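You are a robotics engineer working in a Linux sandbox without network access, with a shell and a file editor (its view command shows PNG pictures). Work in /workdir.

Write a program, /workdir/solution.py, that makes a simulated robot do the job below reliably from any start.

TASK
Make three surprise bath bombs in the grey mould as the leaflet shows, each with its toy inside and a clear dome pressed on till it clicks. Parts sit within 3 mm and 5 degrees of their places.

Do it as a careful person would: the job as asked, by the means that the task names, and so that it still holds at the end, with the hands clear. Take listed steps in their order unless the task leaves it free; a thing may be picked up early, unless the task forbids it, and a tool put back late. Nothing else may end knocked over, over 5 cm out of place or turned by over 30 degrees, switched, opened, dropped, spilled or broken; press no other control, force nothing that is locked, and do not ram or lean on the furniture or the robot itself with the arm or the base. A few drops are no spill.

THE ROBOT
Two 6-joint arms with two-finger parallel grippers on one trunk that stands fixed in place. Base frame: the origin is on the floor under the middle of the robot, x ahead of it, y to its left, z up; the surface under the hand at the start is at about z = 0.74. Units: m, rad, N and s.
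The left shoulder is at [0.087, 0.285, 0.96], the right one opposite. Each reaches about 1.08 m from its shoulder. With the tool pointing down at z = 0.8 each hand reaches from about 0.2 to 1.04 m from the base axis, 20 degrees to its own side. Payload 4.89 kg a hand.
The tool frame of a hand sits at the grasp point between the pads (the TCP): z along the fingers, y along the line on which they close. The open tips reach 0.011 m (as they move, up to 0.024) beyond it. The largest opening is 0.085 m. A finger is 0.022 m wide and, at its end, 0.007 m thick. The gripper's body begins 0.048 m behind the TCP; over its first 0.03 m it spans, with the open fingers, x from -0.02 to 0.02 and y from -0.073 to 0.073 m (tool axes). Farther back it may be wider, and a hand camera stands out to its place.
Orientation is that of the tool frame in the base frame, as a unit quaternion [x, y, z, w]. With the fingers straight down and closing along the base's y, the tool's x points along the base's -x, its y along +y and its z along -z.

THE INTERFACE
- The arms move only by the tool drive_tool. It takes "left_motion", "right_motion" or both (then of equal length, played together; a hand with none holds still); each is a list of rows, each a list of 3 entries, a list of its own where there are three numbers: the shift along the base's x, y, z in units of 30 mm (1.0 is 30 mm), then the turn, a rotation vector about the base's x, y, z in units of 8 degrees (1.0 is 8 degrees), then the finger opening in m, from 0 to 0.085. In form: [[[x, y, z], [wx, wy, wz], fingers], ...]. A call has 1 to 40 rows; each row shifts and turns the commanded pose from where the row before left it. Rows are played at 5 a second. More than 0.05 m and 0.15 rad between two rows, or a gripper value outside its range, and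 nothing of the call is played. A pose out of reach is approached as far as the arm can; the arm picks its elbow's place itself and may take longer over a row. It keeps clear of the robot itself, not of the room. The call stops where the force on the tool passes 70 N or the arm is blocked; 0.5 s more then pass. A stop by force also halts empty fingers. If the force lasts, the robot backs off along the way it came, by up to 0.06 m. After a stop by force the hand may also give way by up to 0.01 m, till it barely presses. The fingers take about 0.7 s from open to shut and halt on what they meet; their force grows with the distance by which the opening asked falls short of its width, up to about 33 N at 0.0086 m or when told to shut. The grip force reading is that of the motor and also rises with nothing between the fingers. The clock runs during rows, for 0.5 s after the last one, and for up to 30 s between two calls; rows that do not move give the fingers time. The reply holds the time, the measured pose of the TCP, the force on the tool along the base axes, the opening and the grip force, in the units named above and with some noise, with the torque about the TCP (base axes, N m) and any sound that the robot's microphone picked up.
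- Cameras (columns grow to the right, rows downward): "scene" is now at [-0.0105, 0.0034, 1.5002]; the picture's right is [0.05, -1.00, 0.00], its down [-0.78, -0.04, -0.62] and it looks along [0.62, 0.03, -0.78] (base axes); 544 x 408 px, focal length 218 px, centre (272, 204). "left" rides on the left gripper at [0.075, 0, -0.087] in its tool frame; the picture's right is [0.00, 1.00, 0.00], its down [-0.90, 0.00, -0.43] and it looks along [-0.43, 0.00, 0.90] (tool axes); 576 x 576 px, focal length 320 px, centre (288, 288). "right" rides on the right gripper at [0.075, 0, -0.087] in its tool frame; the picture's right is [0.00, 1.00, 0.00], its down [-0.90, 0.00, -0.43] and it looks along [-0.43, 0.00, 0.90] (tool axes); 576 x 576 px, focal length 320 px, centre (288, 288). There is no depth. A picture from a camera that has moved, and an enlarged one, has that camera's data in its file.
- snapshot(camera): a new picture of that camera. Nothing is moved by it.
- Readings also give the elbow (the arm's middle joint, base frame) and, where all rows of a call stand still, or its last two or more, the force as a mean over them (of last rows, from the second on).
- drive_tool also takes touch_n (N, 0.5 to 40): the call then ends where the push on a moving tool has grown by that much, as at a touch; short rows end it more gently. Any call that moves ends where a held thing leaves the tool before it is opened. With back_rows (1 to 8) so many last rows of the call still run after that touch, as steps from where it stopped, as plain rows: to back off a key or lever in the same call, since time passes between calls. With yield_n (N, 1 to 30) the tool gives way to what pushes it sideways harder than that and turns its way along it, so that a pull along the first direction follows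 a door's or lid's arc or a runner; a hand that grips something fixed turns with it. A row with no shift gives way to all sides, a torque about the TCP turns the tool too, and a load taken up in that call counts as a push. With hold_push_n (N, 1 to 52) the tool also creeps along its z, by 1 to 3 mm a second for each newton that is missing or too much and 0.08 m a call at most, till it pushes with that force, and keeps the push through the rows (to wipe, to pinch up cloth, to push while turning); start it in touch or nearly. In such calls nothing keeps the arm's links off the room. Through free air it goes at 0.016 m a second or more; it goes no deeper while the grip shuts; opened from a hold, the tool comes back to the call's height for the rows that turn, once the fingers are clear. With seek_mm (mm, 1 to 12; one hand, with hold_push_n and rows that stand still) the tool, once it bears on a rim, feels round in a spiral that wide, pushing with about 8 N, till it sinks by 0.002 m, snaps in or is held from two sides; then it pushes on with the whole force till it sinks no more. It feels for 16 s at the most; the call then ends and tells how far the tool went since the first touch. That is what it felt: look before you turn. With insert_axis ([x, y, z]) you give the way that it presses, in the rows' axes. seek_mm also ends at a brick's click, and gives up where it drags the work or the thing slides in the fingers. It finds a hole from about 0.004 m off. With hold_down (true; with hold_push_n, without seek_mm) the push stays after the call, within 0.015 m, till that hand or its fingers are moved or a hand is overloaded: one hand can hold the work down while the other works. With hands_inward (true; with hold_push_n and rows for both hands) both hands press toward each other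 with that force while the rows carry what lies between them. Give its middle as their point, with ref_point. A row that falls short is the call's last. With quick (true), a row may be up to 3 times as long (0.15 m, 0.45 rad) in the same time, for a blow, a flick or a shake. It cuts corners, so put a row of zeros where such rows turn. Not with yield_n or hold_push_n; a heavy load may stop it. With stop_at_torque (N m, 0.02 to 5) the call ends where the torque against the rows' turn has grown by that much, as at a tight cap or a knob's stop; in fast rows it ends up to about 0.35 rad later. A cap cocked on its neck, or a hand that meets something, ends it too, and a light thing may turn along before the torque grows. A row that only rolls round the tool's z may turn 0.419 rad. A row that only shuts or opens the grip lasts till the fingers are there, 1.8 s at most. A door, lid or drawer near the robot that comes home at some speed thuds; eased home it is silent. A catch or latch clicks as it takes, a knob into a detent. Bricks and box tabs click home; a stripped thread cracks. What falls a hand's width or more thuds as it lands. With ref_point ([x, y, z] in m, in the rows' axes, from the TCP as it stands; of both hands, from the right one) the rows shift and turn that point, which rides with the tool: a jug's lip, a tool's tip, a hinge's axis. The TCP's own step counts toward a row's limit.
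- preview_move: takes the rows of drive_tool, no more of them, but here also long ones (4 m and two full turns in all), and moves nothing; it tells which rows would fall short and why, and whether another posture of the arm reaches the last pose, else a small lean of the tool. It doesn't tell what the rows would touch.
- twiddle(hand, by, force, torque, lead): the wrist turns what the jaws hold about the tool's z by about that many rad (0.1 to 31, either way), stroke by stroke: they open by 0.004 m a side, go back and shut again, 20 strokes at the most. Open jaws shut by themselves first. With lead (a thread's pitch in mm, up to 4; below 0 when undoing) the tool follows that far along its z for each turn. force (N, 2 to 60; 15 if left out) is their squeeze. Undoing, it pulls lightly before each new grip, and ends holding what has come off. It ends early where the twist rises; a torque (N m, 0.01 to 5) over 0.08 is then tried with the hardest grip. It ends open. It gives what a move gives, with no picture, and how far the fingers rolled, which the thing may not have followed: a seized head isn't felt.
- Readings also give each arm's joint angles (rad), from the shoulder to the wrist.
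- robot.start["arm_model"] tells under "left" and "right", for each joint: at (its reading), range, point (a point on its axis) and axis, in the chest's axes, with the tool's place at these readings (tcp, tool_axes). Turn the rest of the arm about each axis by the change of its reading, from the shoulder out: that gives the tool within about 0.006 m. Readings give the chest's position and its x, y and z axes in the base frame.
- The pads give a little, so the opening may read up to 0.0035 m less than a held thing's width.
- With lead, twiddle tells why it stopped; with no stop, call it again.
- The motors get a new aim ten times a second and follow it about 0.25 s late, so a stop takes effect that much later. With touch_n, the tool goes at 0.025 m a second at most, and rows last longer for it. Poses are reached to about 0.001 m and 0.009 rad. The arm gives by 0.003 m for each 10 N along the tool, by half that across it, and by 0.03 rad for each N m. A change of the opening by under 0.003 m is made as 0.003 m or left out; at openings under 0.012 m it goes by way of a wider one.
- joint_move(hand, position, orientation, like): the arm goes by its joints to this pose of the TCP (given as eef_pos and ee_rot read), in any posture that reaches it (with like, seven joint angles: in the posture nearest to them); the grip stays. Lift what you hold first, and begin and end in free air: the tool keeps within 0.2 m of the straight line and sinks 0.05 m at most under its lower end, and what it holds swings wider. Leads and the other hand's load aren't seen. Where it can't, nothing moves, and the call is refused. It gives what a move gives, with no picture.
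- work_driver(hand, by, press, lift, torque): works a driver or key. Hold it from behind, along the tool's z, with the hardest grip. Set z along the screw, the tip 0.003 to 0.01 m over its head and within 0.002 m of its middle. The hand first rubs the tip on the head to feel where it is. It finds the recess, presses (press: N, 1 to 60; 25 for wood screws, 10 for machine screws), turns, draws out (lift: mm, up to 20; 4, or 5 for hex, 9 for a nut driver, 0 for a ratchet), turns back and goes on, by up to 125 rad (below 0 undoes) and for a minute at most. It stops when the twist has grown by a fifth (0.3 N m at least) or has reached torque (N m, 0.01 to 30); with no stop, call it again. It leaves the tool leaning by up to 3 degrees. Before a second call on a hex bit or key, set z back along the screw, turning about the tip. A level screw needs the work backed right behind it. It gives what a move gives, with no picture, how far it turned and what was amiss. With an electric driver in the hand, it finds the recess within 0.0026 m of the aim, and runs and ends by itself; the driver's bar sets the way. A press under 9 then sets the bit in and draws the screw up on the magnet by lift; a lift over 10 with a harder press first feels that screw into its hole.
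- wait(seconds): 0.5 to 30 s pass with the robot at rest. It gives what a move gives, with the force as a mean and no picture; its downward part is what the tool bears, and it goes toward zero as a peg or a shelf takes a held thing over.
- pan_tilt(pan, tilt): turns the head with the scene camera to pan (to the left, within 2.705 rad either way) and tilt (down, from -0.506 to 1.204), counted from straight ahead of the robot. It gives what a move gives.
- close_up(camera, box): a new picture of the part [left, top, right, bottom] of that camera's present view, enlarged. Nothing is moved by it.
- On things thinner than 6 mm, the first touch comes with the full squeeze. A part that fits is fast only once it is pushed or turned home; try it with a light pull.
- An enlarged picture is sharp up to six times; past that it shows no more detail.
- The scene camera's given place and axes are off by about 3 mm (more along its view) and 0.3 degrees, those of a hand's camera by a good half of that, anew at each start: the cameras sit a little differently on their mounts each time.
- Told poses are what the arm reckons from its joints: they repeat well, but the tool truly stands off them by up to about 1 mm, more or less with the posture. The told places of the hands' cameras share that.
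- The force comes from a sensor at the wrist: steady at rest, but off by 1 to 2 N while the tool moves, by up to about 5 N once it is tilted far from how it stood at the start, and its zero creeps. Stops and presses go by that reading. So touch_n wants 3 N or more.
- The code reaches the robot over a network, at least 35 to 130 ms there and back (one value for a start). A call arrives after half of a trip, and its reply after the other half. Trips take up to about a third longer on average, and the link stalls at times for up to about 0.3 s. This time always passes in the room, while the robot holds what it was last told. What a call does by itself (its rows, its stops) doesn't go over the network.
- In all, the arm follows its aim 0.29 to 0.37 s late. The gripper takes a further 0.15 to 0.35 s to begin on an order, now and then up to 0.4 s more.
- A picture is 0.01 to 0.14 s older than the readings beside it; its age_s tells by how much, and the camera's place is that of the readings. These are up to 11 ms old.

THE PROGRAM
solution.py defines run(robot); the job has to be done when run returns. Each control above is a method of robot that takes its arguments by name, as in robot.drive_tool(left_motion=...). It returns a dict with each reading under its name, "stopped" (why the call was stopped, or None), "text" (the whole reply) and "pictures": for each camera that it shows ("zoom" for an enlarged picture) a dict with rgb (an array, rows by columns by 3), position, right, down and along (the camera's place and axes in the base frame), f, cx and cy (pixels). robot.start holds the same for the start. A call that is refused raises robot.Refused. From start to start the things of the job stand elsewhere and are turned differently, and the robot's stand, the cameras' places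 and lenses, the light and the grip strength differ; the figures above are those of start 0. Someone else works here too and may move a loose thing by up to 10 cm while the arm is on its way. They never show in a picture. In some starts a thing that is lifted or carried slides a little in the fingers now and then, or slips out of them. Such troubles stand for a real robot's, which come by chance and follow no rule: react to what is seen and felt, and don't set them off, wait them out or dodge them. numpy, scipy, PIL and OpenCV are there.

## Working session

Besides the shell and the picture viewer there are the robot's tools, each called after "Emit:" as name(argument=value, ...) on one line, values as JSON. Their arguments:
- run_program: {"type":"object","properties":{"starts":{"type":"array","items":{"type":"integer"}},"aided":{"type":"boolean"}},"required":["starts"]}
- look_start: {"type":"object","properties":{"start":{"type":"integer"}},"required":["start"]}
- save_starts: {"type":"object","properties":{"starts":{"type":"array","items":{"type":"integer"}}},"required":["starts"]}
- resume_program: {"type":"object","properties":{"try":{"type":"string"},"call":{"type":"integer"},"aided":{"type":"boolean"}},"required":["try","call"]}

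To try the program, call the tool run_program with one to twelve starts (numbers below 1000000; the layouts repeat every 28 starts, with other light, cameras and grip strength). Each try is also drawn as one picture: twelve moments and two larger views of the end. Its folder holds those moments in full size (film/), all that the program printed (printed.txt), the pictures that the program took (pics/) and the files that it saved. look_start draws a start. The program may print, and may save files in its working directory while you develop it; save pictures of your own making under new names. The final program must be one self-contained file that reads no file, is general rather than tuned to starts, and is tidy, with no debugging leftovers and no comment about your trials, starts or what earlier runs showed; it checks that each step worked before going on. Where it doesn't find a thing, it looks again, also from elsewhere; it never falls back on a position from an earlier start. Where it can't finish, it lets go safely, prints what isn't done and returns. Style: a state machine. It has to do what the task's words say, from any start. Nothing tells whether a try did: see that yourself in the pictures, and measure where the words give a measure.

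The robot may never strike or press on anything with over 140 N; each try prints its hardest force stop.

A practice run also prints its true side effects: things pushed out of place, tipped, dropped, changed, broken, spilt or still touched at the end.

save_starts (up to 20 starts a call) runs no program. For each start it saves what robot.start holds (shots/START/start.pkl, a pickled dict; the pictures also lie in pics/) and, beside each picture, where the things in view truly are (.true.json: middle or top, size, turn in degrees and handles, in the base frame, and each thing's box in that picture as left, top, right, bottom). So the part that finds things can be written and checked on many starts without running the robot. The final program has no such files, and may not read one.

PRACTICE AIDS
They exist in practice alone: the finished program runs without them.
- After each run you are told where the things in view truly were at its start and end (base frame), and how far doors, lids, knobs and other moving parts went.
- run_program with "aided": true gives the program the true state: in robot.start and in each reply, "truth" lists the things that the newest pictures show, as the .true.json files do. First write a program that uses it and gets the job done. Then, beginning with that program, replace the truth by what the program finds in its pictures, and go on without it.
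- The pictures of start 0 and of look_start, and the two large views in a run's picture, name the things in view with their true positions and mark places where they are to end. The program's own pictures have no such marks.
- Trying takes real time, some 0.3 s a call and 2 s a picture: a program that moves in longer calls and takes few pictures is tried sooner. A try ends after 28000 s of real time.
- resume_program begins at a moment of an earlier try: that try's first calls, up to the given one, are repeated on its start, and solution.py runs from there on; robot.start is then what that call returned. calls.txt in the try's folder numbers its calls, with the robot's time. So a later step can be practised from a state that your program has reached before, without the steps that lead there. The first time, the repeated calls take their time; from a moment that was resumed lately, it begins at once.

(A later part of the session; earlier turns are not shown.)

```bash
cd /workdir; cat src/4_job.py
```

```text
# ---------------------------------------------------------------- the job

Step = namedtuple("Step", "hand part cup below")
Seating = namedtuple("Seating", "level lead force jam follows")

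# For each kind of part: its foot's level over the table when seated, the last way that is felt
# slowly, the force that ends it, how far short of the seat a touch means that it has caught, and
# how much its seat goes by the shell below rather than by the cup.
SEATING = {LOWER: Seating(7.5, 8, 4, 3.5, 0), UPPER: Seating(31.5, 7, 5, 2.2, 1), DOME: Seating(12.7, 8, 6, 2.4, 0),
           **{shape: Seating(19.5, 11, 3, 3.0, 0.5) for shape in TOYS.values()}}
CLEAR = TABLE + 73
NUDGES = np.concatenate([np.zeros((3, 3)), circle(1.0, count=6)[0], circle(2.2, count=10)[0]])
TRIES = 10


class Job:
    """The state machine: each state is a method that returns the next one."""

    def __init__(self, robot):
        self.left, self.right = Hand(robot, "left", 1), Hand(robot, "right", -1)
        self.troubles = (Trouble, robot.Refused, ValueError, cv2.error)     # the last two: too little seen to fit
        self.scene, self.steps, self.step, self.hand, self.grip = None, [], None, None, None
        self.failures = Counter()   # for each step; a detour counts half
        self.pressed = set()        # the domes that have clicked
        self.barred = []            # places where what was seen turned out not to be the part
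        self.missed = []            # holds with which the part was missed
        self.shaken = False         # something has fallen by the mould, and may have moved what is in it

    @property
    def part(self):
        return self.step.part

    @property
    def other_hand(self):
        return self.right if self.hand is self.left else self.left

    def run(self):
        state = self.survey
        while state:
            try:
                state = state()
            except self.troubles as trouble:
                print(f"{self.part.name if self.step else 'survey'}: {trouble}")
                self.failures[self.step] += 1
                state = self.recover if self.step and self.failures[self.step] < 2 * TRIES else self.finish

    # ---- moves and looks that the states share

    def travel(self, hand, goal):
        """Goes to a pose by a way that keeps the hand and its load over everything on the table."""
        cloud, behind, step = hand.cloud(), self.scene.behind, 20.0 if hand.held else 35.0
        room = min(8, *(behind(pose(cloud)).min() for pose in (hand.pose, goal))) - 2
        stops = [hand.pose]
        for pose in [hand.pose] * 2 + hand.way(hand.pose, goal, 0.9 * step):
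            lift = max(0, CLEAR - pose(cloud)[:, 2].min())
            while lift < 150 and behind(pose(cloud) + Z * lift).min() < room:
                lift += 10
            stops.append(pose.moved(Z * lift))
        stops += [stops[-1], goal]
        hand.follow([pose for a, b in zip(stops, stops[1:]) for pose in hand.way(a, b, step)])

    def is_done(self, step):
        return step.part in (self.pressed if step.part.shape is DOME else self.scene.seated)

    def park(self, hand):
        """Takes a hand up and aside, clear of the work and of the other arm."""
        rest = Pose((400, hand.side * 480, 1030), pointing_down(0))
        if norm(hand.pose.p - rest.p) > 20:
            self.travel(hand, rest)

    def choose_hand(self):
        """Takes the step's own hand, unless the part has got to the other's side, and parks the idle one."""
        self.hand = self.step.hand
        if self.part.pose and self.hand.side * (self.part.centre[1] - self.scene.mould.centre[1]) < -170:
            self.hand = self.other_hand
        self.park(self.other_hand)

    def let_go(self, opening):
        """Opens the fingers and draws the hand back along them."""
        hand = self.hand
        self.part.pose, hand.held = hand.pose @ hand.held.pose, None
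        hand.fingers(opening)
        hand.shift(-APPROACH * hand.pose.axis, 15)

    def screens(self, *left_out):
        """The things that may hide others from a camera."""
        things = [self.scene.mould] + [part for part in self.scene.seated if part.shape is not DOME]
        return [thing for thing in things if thing not in left_out]

    def search(self):
        """Looks over the table from one place after another till the part turns up.

        One that was lost by the mould may have fallen straight into its seat, so that comes first.
        """
        hand, scene, seat = self.hand, self.scene, self.seat()
        hand.fingers(hand.OPEN)
        self.shaken |= bool(scene.mould.distance(np.r_[hand.pose.p[:2], TABLE]) < 60)
        if self.shaken and all(norm((place - seat.p)[:2]) > 1 for place in self.barred):
            self.part.pose = seat
            return
        x, y = np.clip(hand.pose.p[0], scene.back - 200, scene.back - 60), hand.pose.p[1]
        places = product(scene.back - np.array([70, 170]), hand.side * np.array([300, 450, 100, -120]))
        for x, y in [(x, y), *places]:
            self.travel(hand, hand.viewpoint(np.array([x, y, TABLE]), 0, 10, 330))
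            view = hand.snapshot()
            scene.refresh([view], barred=self.barred)
            scene.refresh([view], [part for part in scene.parts if part is not self.part], self.barred, strict=False)
            if self.part.pose:
                return
        self.barred.clear()
        self.failures[self.step] += 2
        raise Trouble("not found")

    def follow_mould(self, view, in_the_way=()):
        """Measures the mould anew; returns whether it is still about where it was."""
        mould = self.scene.mould
        screens = self.screens(mould) + list(in_the_way)
        starts = (mould.pose, slide_level(MOULD, mould.pose, view, 12, screens))
        fits = [refine(MOULD, start, [view], (3, 3, 0.01, 0.01, 0.01, 2), (4, 2.5, 2, 2), screens) for start in starts]
        pose, support = max(fits, key=lambda fit: fit.support)
        if support > 0.6:
            self.scene.place_mould(pose)
        return support > 0.6

    def search_mould(self):
        """Looks for the mould from higher up, and from either side."""
        hand, scene = self.hand, self.scene
        x, y, _ = scene.mould.centre
        for yaw, aside in ((0, 0), (60, -80), (-60, 80)):
            self.travel(hand, hand.viewpoint(np.array([x, y + aside, TABLE]), yaw, -5, 380))
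            view = hand.snapshot()
            chart = Chart([view], TABLE + MOULD.TOP)
            pose = find_mould(chart, chart.CELLS[..., 0] < scene.back)
            if pose:
                scene.place_mould(pose)
                if self.follow_mould(view):
                    return
        raise Trouble("the mould is not to be seen")

    def seat(self):
        """The pose in which the part belongs."""
        place = MOULD.CUPS[self.step.cup] + Z * SEATING[self.part.shape].level
        return self.scene.mould.pose @ Pose(place, turn(Z, TOY_HEADING))

    def off_seat(self, pose):
        return pose(self.part.shape.centre) - self.seat()(self.part.shape.centre)

    def sits(self, pose):
        """Whether the part is down in its seat; a toy may stand anywhere on its shell's floor."""
        off = self.off_seat(pose)
        return abs(off[2]) < 3 and pose.tilt < 4 and norm(off[:2]) < (8 if self.part.colour in TOYS else 2.8)

    def accept(self, pose):
        """Notes a part that sits and gives the next state; a toy may still have to be set right."""
        part, seat, off = self.part, self.seat(), self.off_seat(pose) * (1, 1, 0)
        part.pose = Pose(seat.p + off, turn(Z, pose.yaw))
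        if part.colour in TOYS:
            leeway = 1 + self.failures[self.step] / TRIES
            if norm(off) > 1.3 * leeway or abs(wrap(pose.yaw - seat.yaw)) > 1.7 * leeway:
                return self.adjust
        self.scene.seated[part] = self.scene.mould.pose.inverse() @ part.pose
        return self.next_step

    # ---- states

    def survey(self):
        """Looks down on the table with both hands and finds the boards, the mould and the parts."""
        hands, views = (self.left, self.right), []
        for x, out in ((590, 290), (650, 200), (520, 360)):
            for hand in hands:
                hand.go(Pose((x, hand.side * out, 1090), pointing_down(0)))
                views.append(hand.snapshot())
            chart = Chart(views, TABLE + 9)
            boards = [pose for pose in (find_board(chart, views, hand.side) for hand in hands) if pose]
            if len(boards) == 2:
                back = find_leaflet_foot(Chart(views, TABLE), max(pose.p[0] for pose in boards) + BOARD.HALF[0])
                mould = find_mould(chart, chart.CELLS[..., 0] < back)
                if mould:
                    self.scene = Scene([Thing("board", BOARD, pose=pose) for pose in boards],
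                                       Thing("mould", MOULD, pose=mould), back)
                    self.list_steps()
                    self.scene.refresh(views)
                    return self.calibrate
        raise Trouble("the boards and the mould are not to be seen")

    def list_steps(self):
        """The leaflet's order: the lower shells, the toys, the upper shells, the domes."""
        lowers = [Thing(f"{row[0]} lower shell", LOWER, row[0]) for row in RECIPE]
        toys = [Thing(row[1], TOYS[row[1]], row[1]) for row in RECIPE]
        uppers = [Thing(f"{row[2]} upper shell", UPPER, row[2]) for row in RECIPE]
        domes = [Thing(f"dome for the {row[0]} cup", DOME) for row in RECIPE]
        layers = (lowers, toys, uppers, domes)
        self.scene.parts = lowers + uppers + domes + toys
        self.steps = [Step(hand, layers[level][cup], cup, tuple(layer[cup] for layer in layers[:level]))
                      for level, hand in enumerate((self.left, self.right) * 2) for cup in range(3)]

    def calibrate(self):
        """Finds each camera's true place from the pads, then looks at its side of the table again."""
        scene = self.scene
        for hand in (self.right, self.left):
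            board, offsets = scene.board(hand), []
            for opening, yaw in ((70, 0), (50, 0), (66, 40), (54, -40), (60, 80)):
                hand.fingers(opening)
                self.travel(hand, hand.viewpoint(board.centre, yaw, 36, 190))
                picture = hand.robot.snapshot(camera=hand.name)["pictures"][hand.name]
                offset, support = camera_error(View(picture, hand.pose, None), hand.width)
                if support > 0.85:
                    offsets.append(offset)
                if len(offsets) == 2:
                    break
            hand.camera_offset = np.mean(offsets, 0) if offsets else np.zeros(3)
            hand.fingers(hand.OPEN)
            self.travel(hand, hand.viewpoint(board.centre - Y * hand.side * 60, 0, 6, 360))
            view = hand.snapshot()
            board.pose = refine(BOARD, board.pose, [view], (5, 5, 0.01, 0.01, 0.01, 3), (6, 4, 2, 2)).pose
            scene.place_mould(refine(MOULD, scene.mould.pose, [view], (5, 5, 0.01, 0.01, 0.01, 3), (7, 4, 2, 2)).pose)
            scene.refresh([view])
            if hand is self.right:
                self.park(hand)
        return self.next_step

    def next_step(self):
        """Takes up the first step that is still open and has all that goes below it in place."""
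        seated = self.scene.seated
        for step in self.steps:
            if not self.is_done(step) and self.failures[step] < TRIES and all(part in seated for part in step.below):
                if step != self.step:
                    self.barred, self.missed = [], []
                self.step = step
                self.choose_hand()
                return self.press if step.part in seated else self.locate
        return self.finish

    def locate(self):
        """Measures the part in close-ups from two sides."""
        searched = not self.part.pose
        if searched:
            self.search()
            self.choose_hand()
        hand, part, scene = self.hand, self.part, self.scene
        hand.fingers(hand.OPEN)
        near, views = part.centre, []
        in_mould = scene.mould.distance(near) < 25
        slant = 22 if in_mould and part.colour in TOYS else 36
        for yaw in sorted((-40, 40), key=lambda a: abs(a - hand.yaw)):
            self.travel(hand, hand.viewpoint(near, yaw, slant, TABLE + 192 - near[2]))
            views.append(hand.close_up((near, part.shape.radius * 1.25 + (24 if searched else 14))))
        measure = measure_toy if part.colour in TOYS else measure_round
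        pose, support = measure(part, near, views, self.screens(), lambda pose: scene.bears(part, pose))
        for shell in [other for other in scene.seated if other.shape is LOWER and part.colour in TOYS]:
            if pose.tilt > 30 and support > 0.55 and norm(pose(part.shape.centre) - shell.pose(Z * 21)) < 8:
                shell.laden, part.pose = True, None
                del scene.seated[shell]
                raise Trouble(f"it lies in the {shell.name}")
        is_faint = part.shape is DOME and pose.tilt > 45
        if support < (0.6 if is_faint else 0.66):
            part.pose = None
            if searched:
                self.barred.append(near)
                self.failures[self.step] -= 0.5
                raise Trouble("what was seen is not the part")
            return self.locate
        if self.sits(pose) and part.shape is not DOME and not part.laden and not (self.shaken and part.shape is UPPER):
            return self.accept(pose)
        if pose.tilt < 3:
            pose = pose.turned(swing(pose.axis, Z), pose(part.shape.centre))
        part.pose = scene.rest(part.shape, pose, unit(sum(unit(near - view.eye) for view in views)))
        if part.shape in (LOWER, UPPER) and pose.tilt < 3 and support > 0.85 and not in_mould:
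            hand.camera_offset = hand.camera_offset + Z * 0.8 * (pose.p[2] - part.pose.p[2])
            part.pose = Pose((*pose.p[:2], part.pose.p[2]), pose.R)
        return self.review if self.shaken and not in_mould else self.approach

    def review(self):
        """Has the topmost part in each cup measured again."""
        seated, self.shaken = self.scene.seated, False
        covered = [part for step in self.steps if step.part in seated for part in step.below]
        for part in [part for part in seated if part not in covered and part.shape is not DOME]:
            del seated[part]
        return self.next_step

    def approach(self):
        """Chooses a grip, goes to stand over the part and looks whether all is still as it was."""
        hand, part, scene = self.hand, self.part, self.scene
        for _ in range(3):
            grips = (grip for _, grip in plan_grips(scene, hand, part, self.seat(), self.missed))
            self.grip = grip = next((g for g in grips if hand.can_reach(part.pose @ g.hold.pose.inverse())), None)
            if not grip:
                raise Trouble("out of reach")
            tool = part.pose @ grip.hold.pose.inverse()
            cost = room_cost(scene, hand, tool, grip.hold, grip.opening, part)
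            if cost > 45:
                raise Trouble("no room for the hand")
            self.travel(hand, tool.moved(-APPROACH * tool.axis))
            view, zoom = hand.snapshot(), hand.close_up((part.centre, part.shape.radius + 12))
            pose, support = find_again(part, zoom, self.screens())
            if support < 0.38 or norm(pose.p - part.pose.p) > 3:
                part.pose = None
                scene.refresh([view])
                raise Trouble("it has been moved")
            part.pose = pose
            scene.refresh([view], [part])
            if room_cost(scene, hand, tool, grip.hold, grip.opening, part) < cost + 4:
                break
        return self.grasp

    def take(self, pose, hold, opening):
        """Comes in round the part, which is at this pose, and shuts the fingers on it."""
        hand, tool = self.hand, pose @ hold.pose.inverse()
        hand.fingers(opening)
        hand.go(tool.moved(-45 * tool.axis))
        if hand.feel(tool, 5, 4)["stopped"] and norm(hand.pose.p - tool.p) > 2.5:
            raise Trouble("a finger met something")
        hand.fingers(hold.squeeze)
        if hand.width < hold.squeeze + 1.3 or abs(hand.width - hold.width) > (6 if self.grip.put_down else 2.6):
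            raise Trouble("the grip missed")
        in_hand = hand.pose.inverse() @ pose
        hand.held = hold._replace(pose=hold.pose.moved((in_hand.p - hold.pose.p) * (1, 0, 1)))

    def grasp(self):
        """Takes the part and lifts it."""
        self.missed.append(self.grip.hold)
        self.take(self.part.pose, self.grip.hold, self.grip.opening)
        self.missed.pop()
        self.part.pose = None
        self.hand.shift(Z * 25, 6)
        if self.grip.put_down and self.grip.put_down.tilt > 130 and self.hand.held.offers_top and not self.part.laden:
            return self.hand_over
        return self.put_down if self.grip.put_down or self.shaken else self.aim

    def hand_over(self):
        """Passes a part that lay upside down to the other hand, which takes it the right way up."""
        giver, taker = self.hand, self.other_hand
        for _, (giving, taking, hold) in plan_meeting(self.scene, giver, taker):
            if giver.can_reach(giving):
                self.travel(giver, giving)
                if taker.can_reach(taking):
                    break
        else:
            raise Trouble("the hands cannot meet")
        self.hand = taker
        self.travel(taker, taking.moved(-2 * APPROACH * taking.axis))
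        self.take(giver.pose @ giver.held.pose, hold, round(hold.width) + 20)
        self.grip, giver.held = Grip(hold, taker.OPEN, None), None
        giver.fingers(round(hold.width) + 16)
        giver.shift(-APPROACH * giver.pose.axis, 15)
        self.park(giver)
        return self.put_down if self.shaken else self.aim

    def put_down(self):
        """Sets the held part down on a free place, from where it is taken afresh."""
        hand, hold = self.hand, self.hand.held
        rest, opening = self.grip.put_down or Pose(), round(hold.width) + 12
        options = plan_put_down(self.scene, hand, self.part, hold, opening, rest)
        tool = next((tool for cost, tool in options if cost < 45 and hand.can_reach(tool)), None)
        if not tool:
            raise Trouble("no place to set it down")
        if self.part.laden:     # it is tipped only low over the place, so that the toy stays near
            self.travel(hand, tool.turned(swing(tool.axis, -Z), tool(hold.pose(hold.shape.centre))).moved(Z * 18))
            hand.go(tool.moved(Z * 12))
        else:
            self.travel(hand, tool.moved(Z * 30))
        if not hand.feel(tool.moved(Z * 5), 4, 4)["stopped"]:
            hand.feel(tool.moved(-Z * 2), 3, 0.7)
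        self.let_go(opening)
        self.part.laden &= rest.tilt < 90
        self.failures[self.step] += 0.5
        return self.next_step

    def aim(self):
        """Carries the part to its cup and measures both, the one in the hand and what lies below."""
        hand, part, scene, below = self.hand, self.part, self.scene, self.step.below
        for looked_round in (False, True):
            spin, opening, tool = plan_seating(scene, hand, part, self.seat(), below)
            hover = tool.moved(-30 * unit(tool.R[:, 0] * (1, 1, 0)))
            self.travel(hand, hover.moved(Z * (CLEAR - hover(hand.cloud())[:, 2].min())))
            load = Thing(part.name, part.shape, pose=hand.pose @ hand.held.pose)
            in_the_way = [load] if part.shape is not DOME else []
            if self.follow_mould(hand.snapshot(), in_the_way):
                break
            if looked_round:
                raise Trouble("the mould cannot be made out")
            self.search_mould()
        seat = self.seat()
        view = hand.close_up((load.centre, part.shape.radius + 9), (seat(Z * 8), 30))
        self.measure_load(view)
        aside = np.zeros(3)
        for base in below[-1:] if part.shape is DOME else below[::-1]:
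            screens = self.screens(base) + in_the_way
            pose, support = find_again(base, view, screens)
            if support < 0.4 or colour_share(base, pose, [view], screens) < 0.3:
                del scene.seated[base]
                raise Trouble(f"the {base.name} is not in its place")
            trust = np.clip((support - 0.5) * 2.5, 0, 0.8)
            aside = (trust * pose.p + (1 - trust) * base.pose.p - seat.p) * (1, 1, 0)
        tool = seat @ Pose(R=turn(Z, spin)) @ hand.held.pose.inverse()
        return lambda: self.set_in(tool, aside, opening)

    def measure_load(self, view):
        """Corrects where the part sits between the pads."""
        hand, shape = self.hand, self.part.shape
        expected, best = hand.pose @ hand.held.pose, Fit(None, 0.0)
        fine = (1.8, 1.8) if shape is DOME else (1, 0.6, 0.6)      # a dome gives in the grip
        for sink, tip in product((0, 5, 10), (0, 20, -20)):
            start = expected.turned(turn(hand.pose.R[:, 1], tip), hand.pose(Z * 15)).moved(sink * hand.pose.axis)
            start = slide_onto(shape, start, [view], 6)
            fit = refine(shape, start, [view], (4, 2, 4, 4, 12, 5), (2.5, 1.8, *fine), frame=hand.pose.R)
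            if fit.support > best.support + 0.02:
                best = fit
            if best.support > 0.85:
                break
        if best.support < 0.55:
            raise Trouble("it cannot be made out in the hand")
        if abs((best.pose.p - expected.p) @ hand.pose.axis) < 2.2 and angle_between(best.pose.axis, expected.axis) < 6:
            kept = refine(shape, best.pose, [view], (2, 1, 0.25, 1, 1.5, 2), fine, frame=hand.pose.R, anchor=expected)
            best = kept if kept.support > best.support - 0.2 else best      # it has hardly slid, if at all
        hand.held = hand.held._replace(pose=hand.pose.inverse() @ best.pose)
        if angle_between(best.pose.axis, expected.axis) > 25:
            raise Trouble("it has tipped in the hand")

    def set_in(self, tool, aside, opening):
        """Lowers the part into its seat by feel; where it catches, a little twisted or to one side.

        The shell below lies so much aside of the cup's middle. The part comes down in line with that
        shell, lest it be brushed and tipped, and ends as far aside as its kind of seat asks.
        """
        hand, part = self.hand, self.part
        seating, beyond, shorts = SEATING[part.shape], 1.5, []
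        if part.colour in TOYS:
            lip = self.step.below[0].pose.p[2] + LOWER.height
            tips = tool(gripper(round(hand.width)).cloud)[:, 2].min()
            tool, beyond = tool.moved(Z * max(0, lip + 1 - tips)), 0
        hand.go(Pose((*(tool.p + aside)[:2], hand.pose.p[2]), tool.R), 20)
        hand.clicked = False
        for count, nudge in enumerate(NUDGES):
            twist = ((12.5 * count + 15) % 30 - 15) * (part.colour not in TOYS)
            tried = tool.turned(turn(Z, twist), self.seat().p).moved(nudge)
            entry, goal = tried.moved(aside), tried.moved(aside * seating.follows)
            if not hand.feel(entry.moved(Z * seating.lead), 6, 4)["stopped"]:
                way = [goal.moved(Z * height) for height in np.arange(seating.lead, -beyond - 0.35, -0.7)]
                hand.drive(way[:1] + way, touch_n=seating.force)
            shorts.append(hand.pose.p[2] - goal.p[2])
            if shorts[-1] < np.clip(np.median(shorts) - 1.8, seating.jam, seating.jam + 1.5):
                self.let_go(opening)
                return self.check
            hand.go(Pose((*hand.pose.p[:2], max(hand.pose.p[2] + 3, goal.p[2] + seating.lead)), goal.R))
        raise Trouble("it does not go in")

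    def check(self):
        """Looks whether the part sits as it should; one that does not is set right or taken again."""
        hand, part = self.hand, self.part
        centre, is_toy = self.seat()(part.shape.centre), part.colour in TOYS
        hand.fingers(hand.OPEN)
        self.travel(hand, hand.viewpoint(centre, hand.yaw, 10 if is_toy else 30, TABLE + 195 - centre[2]))
        if not self.follow_mould(hand.snapshot(), [part] * (part.shape is not DOME)):
            self.search_mould()
            raise Trouble("the mould has been moved")
        seat, best = self.seat(), Fit(None, -1.0)
        centre = seat(part.shape.centre)
        view = hand.close_up((centre, part.shape.radius + 14))
        for yaw in (0, 12, -12) if is_toy else (0,):
            start = slide_level(part.shape, seat.turned(turn(Z, yaw), centre), view, 7, self.screens())
            fit = refine(part.shape, start, [view], (2, 2, 1.5 if part.shape is DOME else 0.3, 4, 4, 8),
                         screens=self.screens())
            best = max(best, fit, key=lambda fit: fit.support)
            if best.support > 0.85:
                break
        if part.shape is DOME and best.support < 0.75:
            return self.accept(seat)        # it was felt to go down, and the press will tell
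        if best.support < 0.6 or not self.sits(best.pose):
            raise Trouble("it does not sit right")
        return self.accept(best.pose)

    def adjust(self):
        """Takes a toy in its shell by the head and sets it in the middle, facing the right way."""
        hand, seat = self.hand, self.seat()
        self.failures[self.step] += 0.5
        if self.failures[self.step] > TRIES:
            raise Trouble("it will not stay in the middle")
        hold = min(head_holds(self.part.shape), key=lambda hold: sum(
            posture_cost(hand, pose @ hold.pose.inverse()) for pose in (self.part.pose, seat)))
        self.grip = Grip(hold, 32, None)
        self.travel(hand, (self.part.pose @ hold.pose.inverse()).moved(Z * APPROACH))
        self.take(self.part.pose, hold, 32)
        tool = seat @ hand.held.pose.inverse()
        hand.shift(Z * 2.5, 1.5)
        hand.go(tool.moved(Z * 2.5), 1.5)
        hand.feel(tool, 3, 0.7)
        self.let_go(26)
        return self.check

    def press(self):
        """Pushes on the dome's top with shut fingers till it clicks."""
        hand, part = self.hand, self.part
        hand.fingers(0)
        top = Pose(part.pose.p + Z * (DOME.height + tip_reach(0)), pointing_down(hand.yaw))
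        self.travel(hand, top.moved(Z * 16))
        for force in (24, 32, 40):
            hand.go(top.moved(Z * 4))
            hand.feel(top.moved(-Z * 18), force, 0.8)
            hand.drive([top.moved(Z * 16)])
            if hand.clicked:
                self.pressed.add(part)
                return self.next_step
        del self.scene.seated[part]
        raise Trouble("no click")

    def recover(self):
        """Gets the hand free and empty again after a trouble."""
        hand, other = self.hand, self.other_hand
        if hand.held:
            return self.put_down
        if hand.asked < hand.width - 1:
            hand.fingers(min(hand.OPEN, round(hand.width) + 12))
        if other.held or hand.pose(hand.cloud())[:, 2].min() < CLEAR - 10:
            for way in (-hand.pose.axis, Z, unit(X + Z)):
                if not hand.drive(hand.way(hand.pose, hand.pose.moved(APPROACH * way), 15))["stopped"]:
                    break
        if other.held:
            self.park(hand)
            self.hand = other
            return self.put_down
        return self.next_step

    def finish(self):
        """Sets down what is still held, takes the hands clear and tells how far the job got."""
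        for hand in (self.left, self.right):
            try:
                if hand.held:
                    hand.feel(hand.pose.moved(-Z * 150), 4, 4)
                    self.let_go(hand.OPEN)
                if self.scene:
                    self.park(hand)
            except self.troubles as trouble:
                print(f"{hand.name} hand: {trouble}")
        missing = [step.part.name for step in self.steps if not self.is_done(step)]
        if self.steps and not missing:
            print("All three bath bombs are made.")
        else:
            print("Not done:", ", ".join(missing) or "everything")


def run(robot):
    Job(robot).run()
```

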